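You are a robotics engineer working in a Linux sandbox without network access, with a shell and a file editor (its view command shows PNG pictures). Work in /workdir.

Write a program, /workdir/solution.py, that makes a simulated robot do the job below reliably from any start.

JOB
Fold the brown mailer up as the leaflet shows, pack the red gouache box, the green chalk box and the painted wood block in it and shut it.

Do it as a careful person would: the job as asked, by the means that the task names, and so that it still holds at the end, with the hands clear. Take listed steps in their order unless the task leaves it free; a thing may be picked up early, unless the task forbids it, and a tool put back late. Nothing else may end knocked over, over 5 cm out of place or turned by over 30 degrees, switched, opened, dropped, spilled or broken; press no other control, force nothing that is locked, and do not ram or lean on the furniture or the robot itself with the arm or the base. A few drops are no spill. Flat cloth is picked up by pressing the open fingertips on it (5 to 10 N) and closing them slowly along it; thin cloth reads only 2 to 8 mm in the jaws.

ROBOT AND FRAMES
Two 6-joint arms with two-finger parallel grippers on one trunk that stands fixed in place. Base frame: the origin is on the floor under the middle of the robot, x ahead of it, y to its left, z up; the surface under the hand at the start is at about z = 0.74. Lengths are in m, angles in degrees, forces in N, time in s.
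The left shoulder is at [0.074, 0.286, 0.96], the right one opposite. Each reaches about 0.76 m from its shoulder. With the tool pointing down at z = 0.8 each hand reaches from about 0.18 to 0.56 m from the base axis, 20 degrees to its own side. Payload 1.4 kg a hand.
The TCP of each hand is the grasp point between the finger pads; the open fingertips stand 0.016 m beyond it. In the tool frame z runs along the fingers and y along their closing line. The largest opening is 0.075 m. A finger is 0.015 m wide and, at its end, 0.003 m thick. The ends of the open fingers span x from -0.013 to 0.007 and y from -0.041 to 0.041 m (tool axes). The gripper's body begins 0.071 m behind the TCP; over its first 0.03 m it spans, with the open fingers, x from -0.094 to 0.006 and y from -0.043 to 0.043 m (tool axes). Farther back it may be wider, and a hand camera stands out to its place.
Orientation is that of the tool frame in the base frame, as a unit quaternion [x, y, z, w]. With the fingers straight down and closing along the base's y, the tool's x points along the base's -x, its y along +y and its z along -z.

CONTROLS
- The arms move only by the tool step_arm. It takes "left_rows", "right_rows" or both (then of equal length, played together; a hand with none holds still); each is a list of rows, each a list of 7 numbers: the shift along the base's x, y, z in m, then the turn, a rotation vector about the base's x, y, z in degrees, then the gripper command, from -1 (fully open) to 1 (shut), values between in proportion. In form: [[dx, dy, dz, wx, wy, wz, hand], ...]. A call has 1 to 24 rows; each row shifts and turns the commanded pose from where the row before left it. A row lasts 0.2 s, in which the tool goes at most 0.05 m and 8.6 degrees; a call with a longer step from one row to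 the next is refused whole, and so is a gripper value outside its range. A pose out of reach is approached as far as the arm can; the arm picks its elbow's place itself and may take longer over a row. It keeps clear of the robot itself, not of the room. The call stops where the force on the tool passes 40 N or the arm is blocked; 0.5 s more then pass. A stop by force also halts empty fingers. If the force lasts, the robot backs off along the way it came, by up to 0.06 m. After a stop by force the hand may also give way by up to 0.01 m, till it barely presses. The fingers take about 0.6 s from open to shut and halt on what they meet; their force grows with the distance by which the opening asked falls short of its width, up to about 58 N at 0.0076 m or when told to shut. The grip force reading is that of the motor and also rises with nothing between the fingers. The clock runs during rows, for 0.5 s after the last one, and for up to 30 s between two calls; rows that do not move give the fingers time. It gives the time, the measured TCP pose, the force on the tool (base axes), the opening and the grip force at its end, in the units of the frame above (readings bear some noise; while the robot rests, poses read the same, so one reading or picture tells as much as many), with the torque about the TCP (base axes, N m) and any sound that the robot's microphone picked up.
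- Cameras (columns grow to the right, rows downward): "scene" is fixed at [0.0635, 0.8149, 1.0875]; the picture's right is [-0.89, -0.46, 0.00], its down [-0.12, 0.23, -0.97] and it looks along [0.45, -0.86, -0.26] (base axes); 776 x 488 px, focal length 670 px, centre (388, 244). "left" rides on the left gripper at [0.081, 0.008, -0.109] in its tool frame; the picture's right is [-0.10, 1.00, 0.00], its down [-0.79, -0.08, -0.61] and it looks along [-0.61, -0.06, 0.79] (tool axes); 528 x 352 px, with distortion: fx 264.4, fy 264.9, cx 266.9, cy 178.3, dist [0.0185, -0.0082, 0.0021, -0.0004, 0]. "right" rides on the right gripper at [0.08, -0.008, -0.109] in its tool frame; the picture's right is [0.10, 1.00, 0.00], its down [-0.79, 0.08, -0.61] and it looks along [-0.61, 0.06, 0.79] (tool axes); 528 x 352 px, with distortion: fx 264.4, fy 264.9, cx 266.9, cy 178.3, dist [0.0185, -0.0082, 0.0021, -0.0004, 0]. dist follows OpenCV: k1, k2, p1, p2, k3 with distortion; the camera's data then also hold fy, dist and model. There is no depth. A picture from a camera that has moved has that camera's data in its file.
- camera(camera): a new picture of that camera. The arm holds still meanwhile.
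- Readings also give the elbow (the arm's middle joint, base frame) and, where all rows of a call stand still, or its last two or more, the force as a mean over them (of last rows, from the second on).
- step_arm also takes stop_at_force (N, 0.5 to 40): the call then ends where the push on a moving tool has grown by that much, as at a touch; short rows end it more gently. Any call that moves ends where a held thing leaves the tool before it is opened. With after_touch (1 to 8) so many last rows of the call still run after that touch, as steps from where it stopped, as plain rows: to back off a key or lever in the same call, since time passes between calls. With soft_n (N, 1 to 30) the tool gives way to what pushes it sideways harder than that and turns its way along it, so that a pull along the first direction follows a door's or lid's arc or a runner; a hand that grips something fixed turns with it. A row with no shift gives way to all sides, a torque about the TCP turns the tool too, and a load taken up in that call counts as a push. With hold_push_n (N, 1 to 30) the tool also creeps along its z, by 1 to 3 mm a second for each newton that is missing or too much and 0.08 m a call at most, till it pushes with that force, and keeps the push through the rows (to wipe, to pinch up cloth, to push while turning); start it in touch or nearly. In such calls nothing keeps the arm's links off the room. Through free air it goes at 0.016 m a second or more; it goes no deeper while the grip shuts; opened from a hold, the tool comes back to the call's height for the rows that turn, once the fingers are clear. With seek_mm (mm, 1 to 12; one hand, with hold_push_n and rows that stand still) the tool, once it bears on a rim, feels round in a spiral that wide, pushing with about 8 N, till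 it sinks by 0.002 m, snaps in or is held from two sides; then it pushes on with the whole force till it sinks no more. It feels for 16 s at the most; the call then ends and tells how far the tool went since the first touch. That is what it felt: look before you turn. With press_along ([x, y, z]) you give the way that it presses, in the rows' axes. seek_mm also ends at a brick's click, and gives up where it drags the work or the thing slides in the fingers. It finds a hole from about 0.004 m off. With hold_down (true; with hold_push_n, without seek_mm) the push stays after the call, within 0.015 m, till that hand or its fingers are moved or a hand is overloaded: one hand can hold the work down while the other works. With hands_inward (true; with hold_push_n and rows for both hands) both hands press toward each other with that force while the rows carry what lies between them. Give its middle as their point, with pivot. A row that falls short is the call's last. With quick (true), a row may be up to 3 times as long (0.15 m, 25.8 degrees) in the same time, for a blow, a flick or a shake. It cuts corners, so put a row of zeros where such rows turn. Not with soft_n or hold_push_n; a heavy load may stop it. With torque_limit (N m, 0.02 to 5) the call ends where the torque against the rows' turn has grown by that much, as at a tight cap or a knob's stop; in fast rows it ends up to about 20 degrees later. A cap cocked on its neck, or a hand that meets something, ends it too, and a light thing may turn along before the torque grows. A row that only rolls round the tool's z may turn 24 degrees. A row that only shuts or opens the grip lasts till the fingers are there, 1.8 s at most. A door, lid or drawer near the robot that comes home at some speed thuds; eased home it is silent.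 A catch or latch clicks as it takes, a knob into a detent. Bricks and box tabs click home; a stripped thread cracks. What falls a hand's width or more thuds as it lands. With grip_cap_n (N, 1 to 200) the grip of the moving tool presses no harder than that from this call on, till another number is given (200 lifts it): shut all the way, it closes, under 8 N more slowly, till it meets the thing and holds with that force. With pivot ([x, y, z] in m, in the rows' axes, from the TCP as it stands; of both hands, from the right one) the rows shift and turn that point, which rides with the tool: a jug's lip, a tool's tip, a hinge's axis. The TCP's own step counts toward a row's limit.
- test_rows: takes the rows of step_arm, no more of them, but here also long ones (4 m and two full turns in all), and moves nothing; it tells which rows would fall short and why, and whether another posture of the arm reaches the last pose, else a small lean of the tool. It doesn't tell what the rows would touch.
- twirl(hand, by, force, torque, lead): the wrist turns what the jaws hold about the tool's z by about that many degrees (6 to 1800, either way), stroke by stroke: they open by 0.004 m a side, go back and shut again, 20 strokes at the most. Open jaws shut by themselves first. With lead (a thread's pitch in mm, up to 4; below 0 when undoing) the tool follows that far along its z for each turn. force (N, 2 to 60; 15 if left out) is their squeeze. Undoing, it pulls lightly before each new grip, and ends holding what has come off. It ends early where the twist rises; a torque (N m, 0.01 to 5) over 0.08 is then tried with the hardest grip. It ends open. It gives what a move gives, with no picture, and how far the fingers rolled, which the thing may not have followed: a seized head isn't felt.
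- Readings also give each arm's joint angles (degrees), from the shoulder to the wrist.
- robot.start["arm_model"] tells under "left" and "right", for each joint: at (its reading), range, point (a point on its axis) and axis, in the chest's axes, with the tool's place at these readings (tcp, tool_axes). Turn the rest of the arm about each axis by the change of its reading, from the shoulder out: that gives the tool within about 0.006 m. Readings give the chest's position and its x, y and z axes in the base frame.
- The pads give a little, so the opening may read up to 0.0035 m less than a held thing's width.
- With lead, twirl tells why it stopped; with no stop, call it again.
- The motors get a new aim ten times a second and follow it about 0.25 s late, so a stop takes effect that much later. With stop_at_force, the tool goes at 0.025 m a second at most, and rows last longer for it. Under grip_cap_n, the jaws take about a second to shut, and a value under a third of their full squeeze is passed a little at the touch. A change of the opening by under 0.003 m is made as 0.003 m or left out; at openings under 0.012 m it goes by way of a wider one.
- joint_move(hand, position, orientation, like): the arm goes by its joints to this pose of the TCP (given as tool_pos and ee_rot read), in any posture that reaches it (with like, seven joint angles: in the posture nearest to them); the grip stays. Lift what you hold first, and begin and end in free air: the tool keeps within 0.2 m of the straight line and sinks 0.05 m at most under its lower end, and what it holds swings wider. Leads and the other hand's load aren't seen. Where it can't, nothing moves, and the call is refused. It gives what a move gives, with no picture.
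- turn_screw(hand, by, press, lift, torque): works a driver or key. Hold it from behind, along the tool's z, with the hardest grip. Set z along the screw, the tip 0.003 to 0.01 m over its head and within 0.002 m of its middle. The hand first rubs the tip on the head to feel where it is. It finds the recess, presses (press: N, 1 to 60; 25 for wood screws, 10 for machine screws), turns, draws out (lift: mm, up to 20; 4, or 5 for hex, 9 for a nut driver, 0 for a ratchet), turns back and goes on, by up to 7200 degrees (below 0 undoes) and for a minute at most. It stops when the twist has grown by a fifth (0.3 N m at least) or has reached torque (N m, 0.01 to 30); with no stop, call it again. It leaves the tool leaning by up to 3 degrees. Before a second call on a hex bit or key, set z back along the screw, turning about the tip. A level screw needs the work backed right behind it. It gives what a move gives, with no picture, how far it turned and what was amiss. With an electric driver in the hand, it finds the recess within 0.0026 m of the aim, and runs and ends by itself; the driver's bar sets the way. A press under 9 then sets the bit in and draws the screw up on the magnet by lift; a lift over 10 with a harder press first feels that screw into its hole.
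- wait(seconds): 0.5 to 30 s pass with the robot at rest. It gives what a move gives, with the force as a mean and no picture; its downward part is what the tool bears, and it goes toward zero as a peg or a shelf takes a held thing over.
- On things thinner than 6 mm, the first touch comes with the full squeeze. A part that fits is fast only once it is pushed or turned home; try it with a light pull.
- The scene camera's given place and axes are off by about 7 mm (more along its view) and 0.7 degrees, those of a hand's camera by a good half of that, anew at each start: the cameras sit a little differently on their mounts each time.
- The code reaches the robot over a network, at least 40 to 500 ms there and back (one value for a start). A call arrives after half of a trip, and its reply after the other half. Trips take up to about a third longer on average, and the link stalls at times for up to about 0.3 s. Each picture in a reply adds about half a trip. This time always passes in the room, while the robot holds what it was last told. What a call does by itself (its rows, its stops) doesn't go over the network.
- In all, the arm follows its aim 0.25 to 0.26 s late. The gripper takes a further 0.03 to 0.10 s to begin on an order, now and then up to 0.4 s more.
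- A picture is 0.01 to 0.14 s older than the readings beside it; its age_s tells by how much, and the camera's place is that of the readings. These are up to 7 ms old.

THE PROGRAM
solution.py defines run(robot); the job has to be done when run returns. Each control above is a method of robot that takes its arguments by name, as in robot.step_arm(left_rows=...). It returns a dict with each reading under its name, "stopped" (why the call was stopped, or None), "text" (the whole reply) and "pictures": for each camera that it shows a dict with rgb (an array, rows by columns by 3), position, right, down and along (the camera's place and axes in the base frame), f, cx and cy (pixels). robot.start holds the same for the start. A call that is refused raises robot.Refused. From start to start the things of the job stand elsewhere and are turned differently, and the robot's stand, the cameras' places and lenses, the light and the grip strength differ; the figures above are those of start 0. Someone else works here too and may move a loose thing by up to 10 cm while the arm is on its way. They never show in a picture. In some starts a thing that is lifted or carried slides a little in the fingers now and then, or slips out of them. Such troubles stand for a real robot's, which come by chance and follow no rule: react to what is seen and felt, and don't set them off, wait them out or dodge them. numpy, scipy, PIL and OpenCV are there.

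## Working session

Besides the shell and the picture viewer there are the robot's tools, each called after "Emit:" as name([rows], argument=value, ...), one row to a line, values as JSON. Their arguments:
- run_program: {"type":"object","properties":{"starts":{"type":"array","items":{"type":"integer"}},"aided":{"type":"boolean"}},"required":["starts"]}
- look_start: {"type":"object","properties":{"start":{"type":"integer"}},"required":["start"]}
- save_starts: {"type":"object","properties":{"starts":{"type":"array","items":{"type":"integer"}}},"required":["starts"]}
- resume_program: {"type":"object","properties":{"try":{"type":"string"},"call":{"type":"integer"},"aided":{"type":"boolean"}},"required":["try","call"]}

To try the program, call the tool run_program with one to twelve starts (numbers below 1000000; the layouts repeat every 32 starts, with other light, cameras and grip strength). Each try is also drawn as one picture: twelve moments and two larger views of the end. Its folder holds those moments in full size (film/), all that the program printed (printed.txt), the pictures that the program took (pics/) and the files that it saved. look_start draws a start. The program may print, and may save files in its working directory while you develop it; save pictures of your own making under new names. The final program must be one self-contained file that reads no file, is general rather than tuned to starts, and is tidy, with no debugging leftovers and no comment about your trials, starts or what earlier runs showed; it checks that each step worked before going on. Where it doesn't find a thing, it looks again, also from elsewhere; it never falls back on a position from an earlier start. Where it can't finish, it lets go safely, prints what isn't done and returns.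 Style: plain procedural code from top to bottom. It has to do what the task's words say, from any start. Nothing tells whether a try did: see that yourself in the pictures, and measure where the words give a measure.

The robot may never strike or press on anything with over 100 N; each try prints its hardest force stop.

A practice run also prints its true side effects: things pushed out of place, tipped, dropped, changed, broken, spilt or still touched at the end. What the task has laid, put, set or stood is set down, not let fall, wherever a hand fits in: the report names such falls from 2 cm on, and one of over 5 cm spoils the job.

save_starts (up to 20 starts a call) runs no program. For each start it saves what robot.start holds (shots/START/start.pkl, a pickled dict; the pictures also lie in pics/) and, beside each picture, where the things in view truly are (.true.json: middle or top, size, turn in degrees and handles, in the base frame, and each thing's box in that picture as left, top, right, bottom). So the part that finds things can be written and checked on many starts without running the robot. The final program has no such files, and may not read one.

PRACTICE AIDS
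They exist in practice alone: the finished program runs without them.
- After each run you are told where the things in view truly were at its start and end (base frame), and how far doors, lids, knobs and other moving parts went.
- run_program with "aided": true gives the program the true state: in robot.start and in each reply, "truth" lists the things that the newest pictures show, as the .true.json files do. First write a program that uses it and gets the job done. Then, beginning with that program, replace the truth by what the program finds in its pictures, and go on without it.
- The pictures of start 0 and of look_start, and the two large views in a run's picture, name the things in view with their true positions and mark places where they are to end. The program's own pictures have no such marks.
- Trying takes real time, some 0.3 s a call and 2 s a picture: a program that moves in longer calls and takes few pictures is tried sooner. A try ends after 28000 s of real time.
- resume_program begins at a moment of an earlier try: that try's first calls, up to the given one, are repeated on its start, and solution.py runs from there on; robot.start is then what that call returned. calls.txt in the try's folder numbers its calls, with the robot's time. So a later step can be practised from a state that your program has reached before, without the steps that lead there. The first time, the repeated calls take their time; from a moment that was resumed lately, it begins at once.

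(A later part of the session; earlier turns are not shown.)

```bash
cd /workdir && ls && cat solution.py && wc -l *.py
```

```text
__pycache__
acts.py
avg.py
cal1.py
cal10.py
cal2.py
cal3.py
cal4.py
cal5.py
cal6.py
cal7.py
cal8.py
cal9.py
cal_obs.pkl
col.py
dev.py
devrun.py
dry.py
env.py
fing.py
fing2.py
fit0.py
g1.py
g2.py
geo.py
guard.py
k1.py
kin0.py
lag.py
last
loc.py
motion.py
pics
plot.py
rect.py
runs
sheet.py
shots
sim.py
solution.py
start0
states
steps.py
t1.py
t1b.py
t2.py
t3.py
t4.py
t5.py
v
vision.py
import sys; sys.path.insert(0,'/workdir')
from devrun import *
def tell():
    T=true_folds(); print('     ',' '.join('%s=%.0f'%(k if isinstance(k,str) else k[0][:3]+'%+d'%k[1],v) for k,v in T.items() if 'wing' not in k),'tips up',[round(read_tip(h)[0][2]-TABLE) for h in HANDS])
def go():
    W={'front':8,'back':8}
    ears(1); ears(-1); state['folds'].update({(n,s):83 for n in('front ear','back ear') for s in(1,-1)},front=80,back=82); look(W,'ears'); full(); mark('ears')
    move(1,aside(1)); move(-1,aside(-1))
    pinch_ears(-1); full(); snap(-1); lift_side(1); mark('lifted'); scoop_side(1); roll_side(1); tell(); press_crest(1); tell(); snap(); leave_side(1); full(); mark('left')
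    leave_side(-1); grip_side(1); lift_side(-1); scoop_side(-1); roll_side(-1); tell(); press_crest(-1); tell(); leave_side(-1); leave_side(1); full(); mark('sides')
def run(robot): guarded(robot,go,('038_start15','box'))
    62 acts.py
    22 avg.py
    37 cal1.py
    15 cal10.py
    31 cal2.py
    34 cal3.py
    18 cal4.py
    13 cal5.py
    22 cal6.py
    31 cal7.py
     8 cal8.py
    59 cal9.py
    11 col.py
   144 dev.py
   117 devrun.py
     9 dry.py
    16 env.py
    18 fing.py
    41 fing2.py
    46 fit0.py
    14 g1.py
    45 g2.py
    18 geo.py
    17 guard.py
    14 k1.py
    15 kin0.py
    12 lag.py
    49 loc.py
   178 motion.py
     9 plot.py
    19 rect.py
    12 sheet.py
   228 sim.py
    11 solution.py
   386 steps.py
     7 t1.py
     3 t1b.py
     6 t2.py
     7 t3.py
     3 t4.py
    10 t5.py
   286 vision.py
  2103 total
```

```bash
cd /workdir && cat motion.py
```

```text
import numpy as np
from scipy.spatial.transform import Rotation

HANDS = {1: 'left', -1: 'right'}       # a hand is named by the sign of y on its side
TABLE = 740.0
FINGER_TIP = 16.0
OPEN = 75.0
LIMITS = np.array([[-148, 173], [-88, 118], [2, 175], [-88, 88], [2, 178], [-118, 118.0]])
STIFFNESS = np.array([80, 80, 80, 10, 10, 10.0])
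FRICTION_LAG = np.array([0.3, 1.45, 1.0, 1.7, 1.5, 1.8])
FLANGE = np.array([[0, 0, 1.0], [0, 1, 0], [-1, 0, 0]])
PALM = np.array([6, 0, -87.0])
DOWN = np.diag([-1.0, 1, -1])
state = {}


class Trouble(Exception):
    pass


def sin(angle):
    return np.sin(np.radians(angle))


def cos(angle):
    return np.cos(np.radians(angle))


def rot_x(angle):
    c, s = cos(angle), sin(angle)
    return np.array([[1, 0, 0], [0, c, -s], [0, s, c]])


def rot_y(angle):
    c, s = cos(angle), sin(angle)
    return np.array([[c, 0, s], [0, 1, 0], [-s, 0, c]])


def rot_z(angle):
    c, s = cos(angle), sin(angle)
    return np.array([[c, -s, 0], [s, c, 0], [0, 0, 1]])


def turn_vector(rot):
    return Rotation.from_matrix(rot).as_rotvec(degrees=True)


def turn_matrix(vector):
    return Rotation.from_rotvec(vector, degrees=True).as_matrix()


def wrap(angle, period=360):
    return (angle + period / 2) % period - period / 2


def forward(hand, q):
    rot = rot_z(-hand * q[0])
    pos = np.array([60, 300 * hand, 960.0]) + rot @ [20, 0, 0]
    rot = rot @ rot_y(q[1])
    pos = pos + rot @ [0, 0, 264]
    rot = rot @ rot_y(q[2] - 90)
    pos = pos + rot @ [245, 0, 60]
    rot = rot @ rot_y(q[3])
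    pos = pos + rot @ [74, 0, 0]
    rot = rot @ rot_z(hand * (q[4] - 90)) @ rot_x(-hand * q[5])
    return pos + rot @ [166.3, 0, -44], rot @ FLANGE


def inverse(hand, pos, rot):
    wrist = pos - 166.3 * rot[:, 2] - 44 * rot[:, 0] - [60, 300 * hand, 960]
    azimuth = np.degrees(np.arctan2(wrist[1], wrist[0]))
    m = rot_z(-azimuth) @ rot @ FLANGE.T
    pitch, yaw, roll = np.degrees([np.arctan2(-m[2, 0], m[0, 0]), np.arcsin(m[1, 0]), np.arctan2(-m[1, 2], m[1, 1])])
    out, up = np.hypot(wrist[0], wrist[1]) - 20 - 74 * cos(pitch), wrist[2] + 74 * sin(pitch)
    span, forearm = np.hypot(out, up), np.hypot(245, 60)
    rise = np.arctan2(up, out) + np.arccos(min(1, (264 ** 2 + span ** 2 - forearm ** 2) / (528 * span)))
    dip = np.degrees(np.arctan2(60, 245) - np.arctan2(up - 264 * np.sin(rise), out - 264 * np.cos(rise)))
    rise = np.degrees(rise)
    q = np.array([-hand * azimuth, 90 - rise, dip + rise, pitch - dip, 90 + hand * yaw, -hand * roll])
    return q, min((q - LIMITS[:, 0]).min(), (LIMITS[:, 1] - q).min(), 264 + forearm - span)


def tip_of(hand, q):
    pos, rot = forward(hand, q)
    return pos + FINGER_TIP * rot[:, 2], rot


def reading(hand, name):
    return np.array(state['reply'][HANDS[hand] + '_' + name])


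def read_pose(hand):
    return 1000 * reading(hand, 'tool_pos'), Rotation.from_quat(reading(hand, 'ee_rot')).as_matrix()


def read_joints(hand):
    return inverse(hand, *read_pose(hand))[0]


def true_tip(hand, q):
    at, rot = tip_of(hand, q + state[hand]['offsets'])
    return at + state[hand]['shift'], rot


def read_tip(hand):
    return true_tip(hand, read_joints(hand))


def read_gap(hand):
    return 1000 * float(reading(hand, 'finger_gap'))


def start_from_readings(hand):
    arm = state[hand]
    at, rot = read_tip(hand)
    arm.update(command=read_pose(hand), joints=read_joints(hand), heading=np.zeros(6))
    arm['aim'] = dict(at=at, rot=rot, gap=arm['aim']['gap'] if 'aim' in arm else read_gap(hand), push=np.zeros(3), contact=np.zeros(3))


def path(hand, keys):
    points = [state[hand]['aim']]
    for key in keys:
        first = points[-1]
        last = {name: np.asarray(key.get(name, first[name]), float) for name in first}
        turn = turn_vector(last['rot'] @ first['rot'].T)
        rows = int(np.ceil(max(np.linalg.norm(last['at'] - first['at']) / key.get('step', 35), np.linalg.norm(turn) / 7,
                               abs(last['gap'] - first['gap']) / 25, key.get('rows', 1))))
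        for t in np.arange(1, rows + 1) / rows:
            point = {name: first[name] + t * (last[name] - first[name]) for name in ('at', 'gap', 'push', 'contact')}
            points.append(dict(point, rot=turn_matrix(t * turn) @ first['rot']))
    return points[1:]


def command_for(hand, point):
    arm = state[hand]
    q, margin = inverse(hand, point['at'] - arm['shift'] - FINGER_TIP * point['rot'][:, 2], point['rot'])
    if margin < 0:
        raise Trouble('a place is out of reach of the %s arm %s %s %s' % (HANDS[hand], point['at'].round(), q.round(), margin))
    state['margin'] = min(state.get('margin', 99), margin)
    contacts = np.array([at + rot @ point['contact'] for at, rot in (tip_of(hand, q + 0.01 * axis) for axis in np.eye(7, 6))])
    levers = (contacts[:6] - contacts[6]) / np.radians(0.01) / 1000
    q = q - arm['offsets']
    arm['heading'] = np.clip(arm['heading'] + (q - arm['joints']) / 0.25, -1, 1)
    arm['joints'], arm['aim'] = q, point
    return forward(hand, q + FRICTION_LAG * arm['heading'] + np.degrees(levers @ point['push'] / STIFFNESS))


def move_both(keys, **options):
    poses = {}
    for hand in keys:
        arm = state[hand]
        poses[hand] = [(*arm['command'], arm['aim']['gap'])]
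        poses[hand] += [(*command_for(hand, point), point['gap']) for point in path(hand, keys[hand])]
        arm['command'] = poses[hand][-1][:2]
    rows = {hand: [] for hand in keys}
    for i in range(1, max(map(len, poses.values()))):
        steps = {}
        for hand, p in poses.items():
            a, b = p[min(i - 1, len(p) - 1)], p[min(i, len(p) - 1)]
            steps[hand] = (b[0] - a[0]) / 1000, turn_vector(b[1] @ a[1].T), np.clip(1 - 2 * b[2] / OPEN, -1, 1)
        parts = int(max(max(np.linalg.norm(shift) / 0.049, np.linalg.norm(turn) / 8.5) for shift, turn, _ in steps.values())) + 1
        for hand, (shift, turn, grip) in steps.items():
            rows[hand] += [np.r_[shift / parts, turn / parts, grip].tolist()] * parts
    for i in range(0, len(rows[hand]), 24):
        reply = state['robot'].step_arm(**{HANDS[h] + '_rows': rows[h][i:i + 24] for h in rows}, **options)
        state['reply'] = reply
        if reply['stopped'] or 'out of reach' in reply['text']:
            for hand in keys:
                start_from_readings(hand)
            raise Trouble('a move was cut short: ' + reply['text'])


def move(hand, *keys, **options):
    move_both({hand: keys}, **options)


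def pause(seconds):
    state['reply'] = state['robot'].wait(seconds=seconds)
```

```bash
cd /workdir && cat steps.py
```

```text
from vision import *
def note(tag, hand=None): pass


def place(hand, ahead, out, up):
    """Point given from the middle of the base panel: away from the robot, towards the hand's side, above the table."""
    x, y, yaw = state[hand].get('box', state['box'])
    return np.array([x, y, TABLE]) + rot_z(wrap(yaw, 90)) @ [ahead, hand * out, up]


def tool_axes(hand, lean, pitch=0, spin=0):
    """The body leans out to the hand's side by lean and back to the robot by pitch; spin turns the camera inwards."""
    return rot_x(-hand * lean) @ rot_y(-pitch) @ rot_z(hand * spin) @ DOWN


def key(hand, ahead, out, up, lean, pitch=0, spin=0, gap=0, finger=0, push=(0, 0, 0), contact=(0, 0, 0), **pace):
    """finger 1: the point is the tip of the outer finger, -1: of the inner one. push: ahead, out, up."""
    rot = rot_z(wrap(state[hand].get('box', state['box'])[2], 90)) @ tool_axes(hand, lean, pitch, spin)
    at = place(hand, ahead, out, up) - finger * hand * max(gap, 0) / 2 * rot[:, 1]
    return dict(at=at, rot=rot, gap=gap, push=place(hand, *push) - place(hand, 0, 0, 0), contact=contact, **pace)


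def rise(hand, up=150):
    at = state[hand]['aim']['at']
    return [dict(push=np.zeros(3), at=at + [0, 0, 6]), dict(at=[at[0], at[1], max(TABLE + up, at[2] + 6)])]


def look_with_both(x, y, out, up, lean, pitch, spin, gap=OPEN):
    move_both({hand: [dict(at=[x, y + hand * out, TABLE + up], rot=tool_axes(hand, lean, pitch, spin), gap=gap)] for hand in HANDS})
    return [take_picture(hand) for hand in HANDS]


def survey():
    """Finds the blank and calibrates both arms on its outline."""
    best = {hand: (0, None, None) for hand in HANDS}
    for view in [(340, 40, 190, 200, 0, 0, -50), (380, 40, 260, 190, 0, 0, -85), (310, 40, 150, 200, 0, 0, 0)]:
        for picture in look_with_both(*view):
            score, pose = search_blank(picture)
            if score > best[picture['hand']][0]:
                best[picture['hand']] = score, picture, pose
        if min(score for score, *_ in best.values()) > 0.5:
            break
    if min(score for score, *_ in best.values()) < 0.35:
        raise Trouble('the flat mailer was not found')
    views = [best[hand][1:] for hand in HANDS]
    pose = views[0][1]
    middle = pose[:2] + rot_z(pose[2])[:2, 1] * 60
    x, y = np.clip(middle[0], 370, 420), np.clip(middle[1], -30, 90)
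    for ahead, *view in [(-30, 120, 130, 35, 0, 0, 40), (20, 150, 130, 10, -5, -70, 0), (-40, 110, 110, 15, 15, -25, 20),
                         (10, 110, 110, 45, -10, 20, 60), (-30, 110, 60, 40, 5, -10, 0), (30, 170, 70, 5, 20, -80, 0),
                         (20, 130, 170, 20, 10, -45, 75), (-20, 190, 60, 0, 0, -20, 30), (-10, 150, 90, 15, -5, -40, 0)]:
        views += [(picture, None) for picture in look_with_both(x + ahead, y, *view)]
    wide = look_with_both(330, 40, 190, 200, 0, 0, 60)
    x, errors = calibrate(views, pose)
    state['box'] = x[:3]
    for hand in HANDS:
        arm = state[hand]
        arm['aim']['at'], arm['aim']['rot'] = true_tip(hand, arm['joints'])
    state['dev'] = views, wide, x, errors
    state['free'] = table_seen([picture for picture, _ in views] + wide) | (footprint(state['box']) > 0)


def room_ahead():
    """How far the table is free in front of the robot."""
    blocked = cv2.morphologyEx(np.uint8(~state['free']), cv2.MORPH_OPEN, np.ones((15, 15))) > 0
    x, y, _ = np.moveaxis(map_points(), -1, 0)
    return x[blocked & (x > 560) & (abs(y - 20) < 170)].min(initial=800)


def look_at_blank(guess):
    middle = guess[:2] + rot_z(guess[2])[:2, 1] * 60
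    pictures = look_with_both(np.clip(middle[0] - 50, 310, 400), np.clip(middle[1], -30, 90), 130, 190, 5, 0, -20, 0)
    pose, _, agreeing = fit_mailer(pictures, guess, {}, reaches=(30, 20, 12, 6, 3), doubt=(40, 40, 15))
    if agreeing < 150:
        pose, _, agreeing = fit_mailer(pictures, max(map(search_blank, pictures), key=lambda match: match[0])[1], {})
    if agreeing < 100:
        raise Trouble('the flat mailer was lost from sight')
    state['box'] = pose
    state['agree'] = agreeing


def on_blank(pose, points):
    return np.asarray(points) @ rot_z(pose[2])[:2, :2].T + pose[:2]


def drag_blank(poses):
    """Two fingertips press on the blank, far apart, and take it through these poses."""
    spots = np.array([(side * u, v) for side in (1, -1) for u, v in [(113, -90), (113, 90), (108, 185), (125, 0), (200, 0)]])
    tracks = np.array([on_blank(pose, spots) for pose in poses])
    apart = tracks[:, :, None] - tracks[:, None]
    cost = {hand: (np.maximum(240 - tracks[..., 0], 0) + np.maximum(np.hypot(tracks[..., 0] - 60, tracks[..., 1] - 300 * hand) - 510, 0)).max(0) for hand in HANDS}
    merit = np.minimum(apart[..., 1].min(0), 260) - 4 * (cost[1][:, None] + cost[-1])
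    chosen = dict(zip(HANDS, np.unravel_index(merit.argmax(), merit.shape)))

    print(spots[chosen[1]], spots[chosen[-1]])
    def touch(hand, i, up, force=0, pull=(0, 0), **pace):
        x, y = tracks[i, chosen[hand]]
        rot = tool_axes(hand, np.clip(22 - hand * y / 12, 0, 25), np.clip((x - 330) / 8, 0, 25), np.clip(x - 340, -70, 0))
        return dict(at=[x, y, TABLE + up], rot=rot, gap=0, push=[*pull, -force], **pace)

    def pulling(hand, i):
        way = tracks[i, chosen[hand]] - tracks[i - 1, chosen[hand]]
        return touch(hand, i, CARD, 5, friction[hand] * way / (np.linalg.norm(way) + 0.3) + extra[hand])

    move_both({hand: [touch(hand, 0, 70), touch(hand, 0, 25), touch(hand, 0, 12, rows=2), touch(hand, 0, CARD, step=3), touch(hand, 0, CARD, 5, rows=3)] for hand in HANDS})
    note('press', 2)
    friction, extra = {hand: 2.5 for hand in HANDS}, {hand: np.zeros(2) for hand in HANDS}
    for part in np.array_split(np.arange(1, len(poses)), 3) + [[-1, -1]]:
        move_both({hand: [pulling(hand, i) for i in part] for hand in HANDS})
        note('drag', 2)
        for hand in HANDS:
            extra[hand] = np.clip(extra[hand] + 0.12 * (state[hand]['aim']['at'] - read_tip(hand)[0])[:2], -3, 3)
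    move_both({hand: [touch(hand, -1, CARD, 3, rows=2), touch(hand, -1, 10), touch(hand, -1, 70)] for hand in HANDS})


def turn_blank():
    """Lays the blank crosswise, with the lid before one hand and the front wall before the other."""
    far = room_ahead() - 15
    state['lid_hand'] = hand = 1 if cos(state['box'][2]) > 0 else -1
    goal = np.array([np.clip(far - 245, 355, 400), 20 - 70 * hand, 90 - 90 * hand])
    corners = np.vstack(CORNERS)[:, :2]
    print('far', far, 'goal', goal)
    for _ in range(6):
        pose = state['box']
        change = np.r_[goal[:2] - pose[:2], wrap(goal[2] - pose[2])]
        if abs(change[2]) < 4 and np.hypot(*change[:2]) < 15:
            return
        change /= np.ceil(max(abs(change[2]) / 50, np.hypot(*change[:2]) / 130))
        poses = pose + np.outer(np.linspace(0, 1, 4 + int(max(abs(change[2]) / 3, np.hypot(*change[:2]) / 8))), change)
        for later in poses[1:]:
            later[0] -= max(0, on_blank(later, corners)[:, 0].max() - max(far, on_blank(pose, corners)[:, 0].max()))
        drag_blank(poses)
        look_at_blank(poses[-1])
        note('seen')
        print('   wanted', poses[-1], 'got', state['box'], state['agree'])
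    raise Trouble('the flat mailer would not turn')


def hold(hand, ahead, out, lean, pitch=0, spin=0, force=15, over=110):
    k = lambda up, **more: key(hand, ahead, out, up, lean, pitch, spin, **more)
    return [k(over), k(25), k(12, rows=2), k(CARD, step=3), k(CARD, push=(0, 0, -force), rows=3)]


def lift_edge(hand, ahead, hinge, length, pitch=0, tops=(45, 65)):
    """Presses a finger's pad against the edge of a flat flap and takes it up, so that it stays off the table."""
    edge = hinge + length
    k = lambda out, up, lean=8, **more: key(hand, ahead, out, up + 6 * sin(pitch), lean, pitch, gap=60, finger=1, **more)
    arc = lambda a, f=8, **more: k(hinge + length * cos(a), length * sin(a), 8 - min(a, 24), push=(0, -f * cos(a), -f * sin(a) / 2), **more)
    for top in tops:
        move(hand, k(edge + 16, 45), k(edge + 16, 20), k(edge + 16, 7, rows=2), k(edge + 16, 0, step=3), k(edge + 16, 0, push=(0, 0, -2)),
             k(edge, 0, push=(0, -3, -2), step=3), k(edge, 0, push=(0, -8, -4), rows=4))
        move(hand, arc(1, rows=2), arc(14, rows=4), arc(28, rows=4), *[arc(a) for a in range(32, top + 1, 4)])
        note('top', hand)
        move(hand, arc(top, 0, rows=2), k(edge + 16, 50, rows=4))
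    note('set', hand)


def settle(hand, times=2):
    """Leans harder until the fingertips have got to where they are meant to be."""
    for _ in range(times):
        aim = state[hand]['aim']
        move(hand, dict(push=aim['push'] + np.clip((aim['at'] - read_tip(hand)[0]) * [0.3, 0.3, 0.5], -4, 4), rows=2))


def on_wall(hand, angle, lean, reach=52, **more):
    """Shut fingertips on the outside of the front or back wall as it stands at this angle."""
    return key(hand, 20, 56.5 + reach * cos(angle) + 3 * sin(angle), 1.5 + reach * sin(angle) - 3 * cos(angle), lean, **more)


def overfold_wall(hand, first, lean, holder_away, angle=157):
    """Folds a wall far past upright, as it springs back by about two fifths. The holding hand makes room on the way."""
    pushing = lambda a: on_wall(hand, a, lean, push=np.interp(a, [30, 140], [0, 4]) * np.array([0, -sin(a), cos(a)]))
    move(hand, *map(pushing, np.linspace(first, 142, 12)))
    note('142', hand)
    move(-hand, *holder_away)
    move(hand, *map(pushing, np.linspace(146, angle, 6)))
    settle(hand, 1)
    note('over', hand)
    pause(9)
    note('dwelt', hand)
    move(hand, *[on_wall(hand, a, lean) for a in np.linspace(angle, 70, 9)[1:]])


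def pinch_flap(hand, ahead, hinge, pitch):
    along = lambda reach, gap, **more: key(hand, ahead, hinge + reach * cos(42), 1.5 + reach * sin(42), 48, pitch, gap=gap, **more)
    move(hand, along(105, 70), along(48, 70, step=12), along(44, 0, rows=6), dict(rows=4), grip_cap_n=25)


def back_wall(hand):
    move(hand, *hold(hand, 10, 10, 42))
    lift_edge(-hand, 25, 56.5, 68.5)
    move(hand, *rise(hand, 60), key(hand, 0, 330, 90, 10))
    move(-hand, key(-hand, 0, 130, 100, 20), *hold(-hand, -20, -165, 38, over=80))
    lift_edge(hand, 0, 235.3, 63.7)
    move(-hand, *rise(-hand, 40), *hold(-hand, 0, 25, 55, force=18, over=70))
    note('hold', -hand)
    pinch_flap(hand, 0, 235.3, 20)
    note('pinch', hand)

    def holding_tuck(back, slope, gap=0, beyond=0, pull=2):
        out, up = 56.5 + 178.8 * cos(back) + (44 + beyond) * cos(slope), 1.5 + 178.8 * sin(back) + (44 + beyond) * sin(slope)
        return key(hand, 0, out, up, 90 - slope, 20, gap=gap, push=(0, pull * cos(back), pull * sin(back)))

    move(hand, *[holding_tuck(*shape) for shape in np.linspace((0, 42), (85, 72), 17)[1:]])
    note('up', hand)
    pause(2)
    move(hand, *[holding_tuck(*shape, pull=1) for shape in np.linspace((85, 72), (45, 52), 7)[1:]],
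         dict(holding_tuck(45, 52, 40, pull=0), rows=4), holding_tuck(45, 52, 40, 45, 0))
    note('let go', hand)
    move(hand, key(hand, 10, 320, 150, 35), key(hand, 10, 300, 25, 35), key(hand, 10, 200, 15, 35), on_wall(hand, 35, 35, step=12))
    note('under', hand)
    overfold_wall(hand, 45, 40, [key(-hand, 0, 25, CARD + 3, 55, rows=3), key(-hand, 0, 120, 60, 55), key(-hand, 0, 230, 120, 45)])
    move(hand, key(hand, 10, 190, 60, 40))
    note('free', hand)
    move(-hand, key(-hand, 0, 120, 125, 60), key(-hand, 0, 20, 125, 65), key(-hand, 0, -66, 125, 65, step=12), key(-hand, 0, 60, 125, 60), key(-hand, 20, 200, 100, 20))
    note('set', -hand)


def front_wall(hand):
    move(-hand, key(-hand, 0, 190, 270, 25, 35), key(-hand, 0, 0, 275, 10, 38), key(-hand, 0, -25, 200, 0, 30), key(-hand, -20, -20, 40, 0, 30), *hold(-hand, -20, 20, 0, 30, over=30))
    note('hold', -hand)
    move(hand, key(hand, 20, 145, 25, 45), key(hand, 20, 140, 8, 45), on_wall(hand, 10, 45, 58, rows=2))
    overfold_wall(hand, 25, 48, rise(-hand, 110))
    move(hand, key(hand, 10, 130, 110, 30), key(hand, 0, 330, 150, 20))
    note('free', hand)


def turn_box(hand, x=400, y=0):
    """Takes the front wall and turns the box so that the lid is at the far side."""
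    grip = lambda up, gap, out=-58, **more: key(hand, -35, out, up, 0, 20, gap=gap, **more)
    move(hand, grip(110, 0, -20), grip(110, 70, -52), grip(42, 70, -52), grip(42, 0, -56, rows=5), dict(rows=4))
    note('grip', hand)
    first, aim = state['box'], state[hand]['aim']
    change = np.r_[[x, y] - first[:2], wrap(-90 - first[2])]
    middle = np.r_[first[:2], 0]
    move(hand, *[dict(at=middle + np.r_[t * change[:2], 0] + rot_z(t * change[2]) @ (aim['at'] - middle), rot=rot_z(t * change[2]) @ aim['rot'])
                 for t in np.linspace(0, 1, 21)[1:]])
    state['box'] = first + change
    note('turned', hand)
    move(hand, dict(gap=40, rows=4), *rise(hand, 130))
    note('free', hand)


def let_go(hand, gap=40, back=70):
    aim = state[hand]['aim']
    return [dict(gap=gap, push=np.zeros(3), rows=3), dict(at=aim['at'] - back * aim['rot'][:, 2])]


def aside(hand):
    return key(hand, -35, 200, 120, 20, 25)


def hold_base(hand):
    return [key(hand, -30, 52, 105, 10, 30, -25), *hold(hand, 3, 52, 10, 30, -25, over=60)]


def release_base(hand):
    return [key(hand, 3, 52, 10, 10, 30, -25, rows=2), key(hand, 0, 52, 60, 10, 30, -25), key(hand, -30, 52, 105, 10, 30, -25), aside(hand)]


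def on_ear(end, angle, wall, up, reach=38):
    """A point just outside the ear of the back wall (end 1) or of the front wall (end -1): ahead, out, up."""
    inward = reach * sin(angle) - 4 * cos(angle)
    return end * (56.5 + up * cos(wall) - inward * sin(wall)), 87.4 + reach * cos(angle) + 4 * sin(angle), 1.5 + up * sin(wall) + inward * cos(wall)


def back_ear(hand, angle=152):
    sweeping = lambda a: key(hand, *on_ear(1, a, np.interp(a, [90, 150], [88, 78]), 30, np.interp(a, [70, 120], [27, 35])), 46, np.interp(a, [0, 70], [-5, 35]), np.interp(a, [40, 110], [0, 35]))
    move(hand, key(hand, 20, 220, 80, 46, 10), key(hand, 105, 190, 35, 46, -5), key(hand, 105, 118, 30, 46, -5, step=15))
    for part in np.split(np.linspace(0, angle, 18), 3):
        move(hand, *map(sweeping, part))
        note('sweep', hand)
    pause(4)
    move(hand, *map(sweeping, (130, 110, 90)), key(hand, 5, 150, 55, 46, 30, 20))
    note('free', hand)


def erect_back(hand):
    on_wing = lambda ahead, out=115, **more: key(hand, ahead, out, 112, 58, 12, **more)
    move(hand, key(hand, 40, 230, 110, 50, 10), on_wing(150, 190), on_wing(150), on_wing(60, step=10), dict(rows=3))
    note('erect', hand)
    move(hand, on_wing(100, step=8), on_wing(100, 200), aside(hand))
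    note('free', hand)


def front_ear(hand):
    def far_finger(ahead, out, up, gap=64, **more):
        return key(hand, ahead - gap / 2, out, up, 46, 0, -90, gap=gap, **more)

    move(hand, far_finger(0, 200, 50), far_finger(-98, 190, 25), far_finger(-98, 128, 22, step=15),
         *[far_finger(*on_ear(-1, a, 88, 26)) for a in np.linspace(0, 115, 12)])
    note('sweep', hand)
    move(hand, far_finger(-30, 60, 22, 40, rows=3), far_finger(-50, 56, 22, 10, rows=4), dict(rows=5), grip_cap_n=25)
    note('over', hand)
    move(hand, far_finger(-25, 70, 22, 50, rows=4), far_finger(-22, 100, 22, 54, rows=3), far_finger(-22, 150, 70, 54))
    note('free', hand)


def ears(hand):
    move_both({-hand: hold_base(-hand), hand: [key(hand, -20, 190, 120, 30, 20)]})
    note('hold', -hand)
    back_ear(hand)
    front_ear(hand)
    erect_back(hand)
    move(-hand, *release_base(-hand))


def pinch_ears(hand):
    """Takes both ears of one side between the fingers and draws them down, which stands both walls upright."""
    at_ears = lambda up, gap, out=87.4, **more: key(hand, 9, out, up, 0, 37, gap=gap, **more)
    move(hand, key(hand, -20, 93, 105, 0, 37, gap=44), at_ears(65, 44, 93), at_ears(40, 44, 93, step=15), at_ears(21, 44, 91, step=8), at_ears(21, 0, rows=3), dict(rows=6), grip_cap_n=5)
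    note('pinch', hand)
    move(hand, at_ears(CARD + 2, 0, push=(0, 0, -8), rows=6))
    note('stroke', hand)
    move(hand, at_ears(CARD + 2, 0, push=(0, 0, -14), rows=3), dict(rows=3), grip_cap_n=20)
    note('stroke', hand)


def grip_side(hand):
    at_side = lambda up, gap, **more: key(hand, 9, 87.3, up, 0, 37, gap=gap, **more)
    move(hand, key(hand, -20, 87.3, 105, 0, 37, gap=40), at_side(65, 40), at_side(22, 40, step=15), at_side(22, 0, rows=3), dict(rows=4),
         at_side(22, 0, push=(0, 0, -14), rows=3), grip_cap_n=30)
    note('grip', hand)


def astride(hand, outer, inner, ahead=0, pitch=32, **more):
    """outer, inner: the tips of the two fingers at a side wall, as out and up."""
    (out, up), (across, higher) = np.add(outer, inner) / 2, np.subtract(inner, outer)
    return key(hand, ahead, out, up, np.degrees(np.arctan2(higher, -across)), pitch, gap=np.hypot(across, higher), **more)


def scoop_side(hand):
    scooping = lambda angle: key(hand, -10, 90.7 + 108 * cos(angle), 1.5 + 108 * sin(angle), 48, 15 + angle / 6, gap=np.clip(angle - 35, 0, 52), finger=-1)
    move(hand, key(hand, -10, 275, 40, 48, 15), key(hand, -10, 260, 10, 48, 15), dict(scooping(5), step=12),
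         *map(scooping, range(10, 91, 5)), astride(hand, (96, 58), (58, 102), rows=3))
    note('in', hand)


def iron_side(hand):
    ironing = lambda out, up, lean=72, gap=0, **more: key(hand, 0, out, up, lean, 20, gap=gap, finger=1, **more)
    move(hand, ironing(94, 70, 60, 60, rows=3), ironing(90, 80, 72, 65, rows=3), ironing(76, 88, 72, 65, rows=2))
    note('crest', hand)
    move(hand, ironing(56, 84, 72, 65, rows=3), ironing(48, 75, 72, 65, push=(0, -2, -5), rows=3))
    note('5', hand)
    move(hand, ironing(44, 70, 72, 65, push=(0, -2, -14), rows=4), dict(rows=14))
    note('14', hand)
    move(hand, ironing(50, 80, 72, 65, rows=4), ironing(110, 95, 72, 65, rows=3), ironing(190, 80, 55, 55))
    note('free', hand)


def roll_side(hand):
    move(hand, astride(hand, (95, 52), (44, 86), 5, 35, rows=3), astride(hand, (94, 48), (44, 62), 10, 38, rows=3))
    note('100', hand)
    move(hand, astride(hand, (94, 38), (54, 40), 15, 42, rows=3))
    note('140', hand)
    move(hand, astride(hand, (93, 28), (67, 28), 18, 42, rows=3), grip_cap_n=25)
    note('150', hand)


def press_crest(hand):
    down = lambda up, out, gap, force, drag=0, **more: key(hand, 18, out, up, 0, 42, gap=gap, push=(0, -drag, -force), contact=PALM, **more)
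    move(hand, down(22, 83, 20, 3, rows=3), down(14, 83, 20, 8, rows=4), down(12, 83, 20, 16, rows=3))
    note('16N', hand)
    move(hand, down(12, 83, 36, 18, 3, rows=3), down(10, 80, 36, 20, 6, rows=3), dict(rows=3))
    note('drag', hand)
    move(hand, down(10, 85, 22, 20, 0, rows=4), dict(rows=2))
    note('22', hand)
    move(hand, down(10, 87, 0, 20, rows=4), dict(rows=4))
    note('shut', hand)


def leave_side(hand):
    move(hand, dict(push=np.zeros(3), gap=26, rows=5), key(hand, 5, 87.3, 70, 0, 40, gap=26), key(hand, -25, 87.3, 105, 0, 35, gap=26), aside(hand))
    note('free', hand)


def lift_side(hand):
    move(hand, key(hand, -29, 220, 120, 15, 20, gap=60))
    lift_edge(hand, -29, 165, 72.5, 18, (48, 75))


def look_at_box(loose, out=150):
    x, y, _ = state['box']
    pictures = look_with_both(x - 70, y, out, 170, 10, 15, -50, 0)
    state['box'], state['folds'], state['agree'] = fit_mailer(pictures, state['box'], state['folds'], loose)
    return pictures
```

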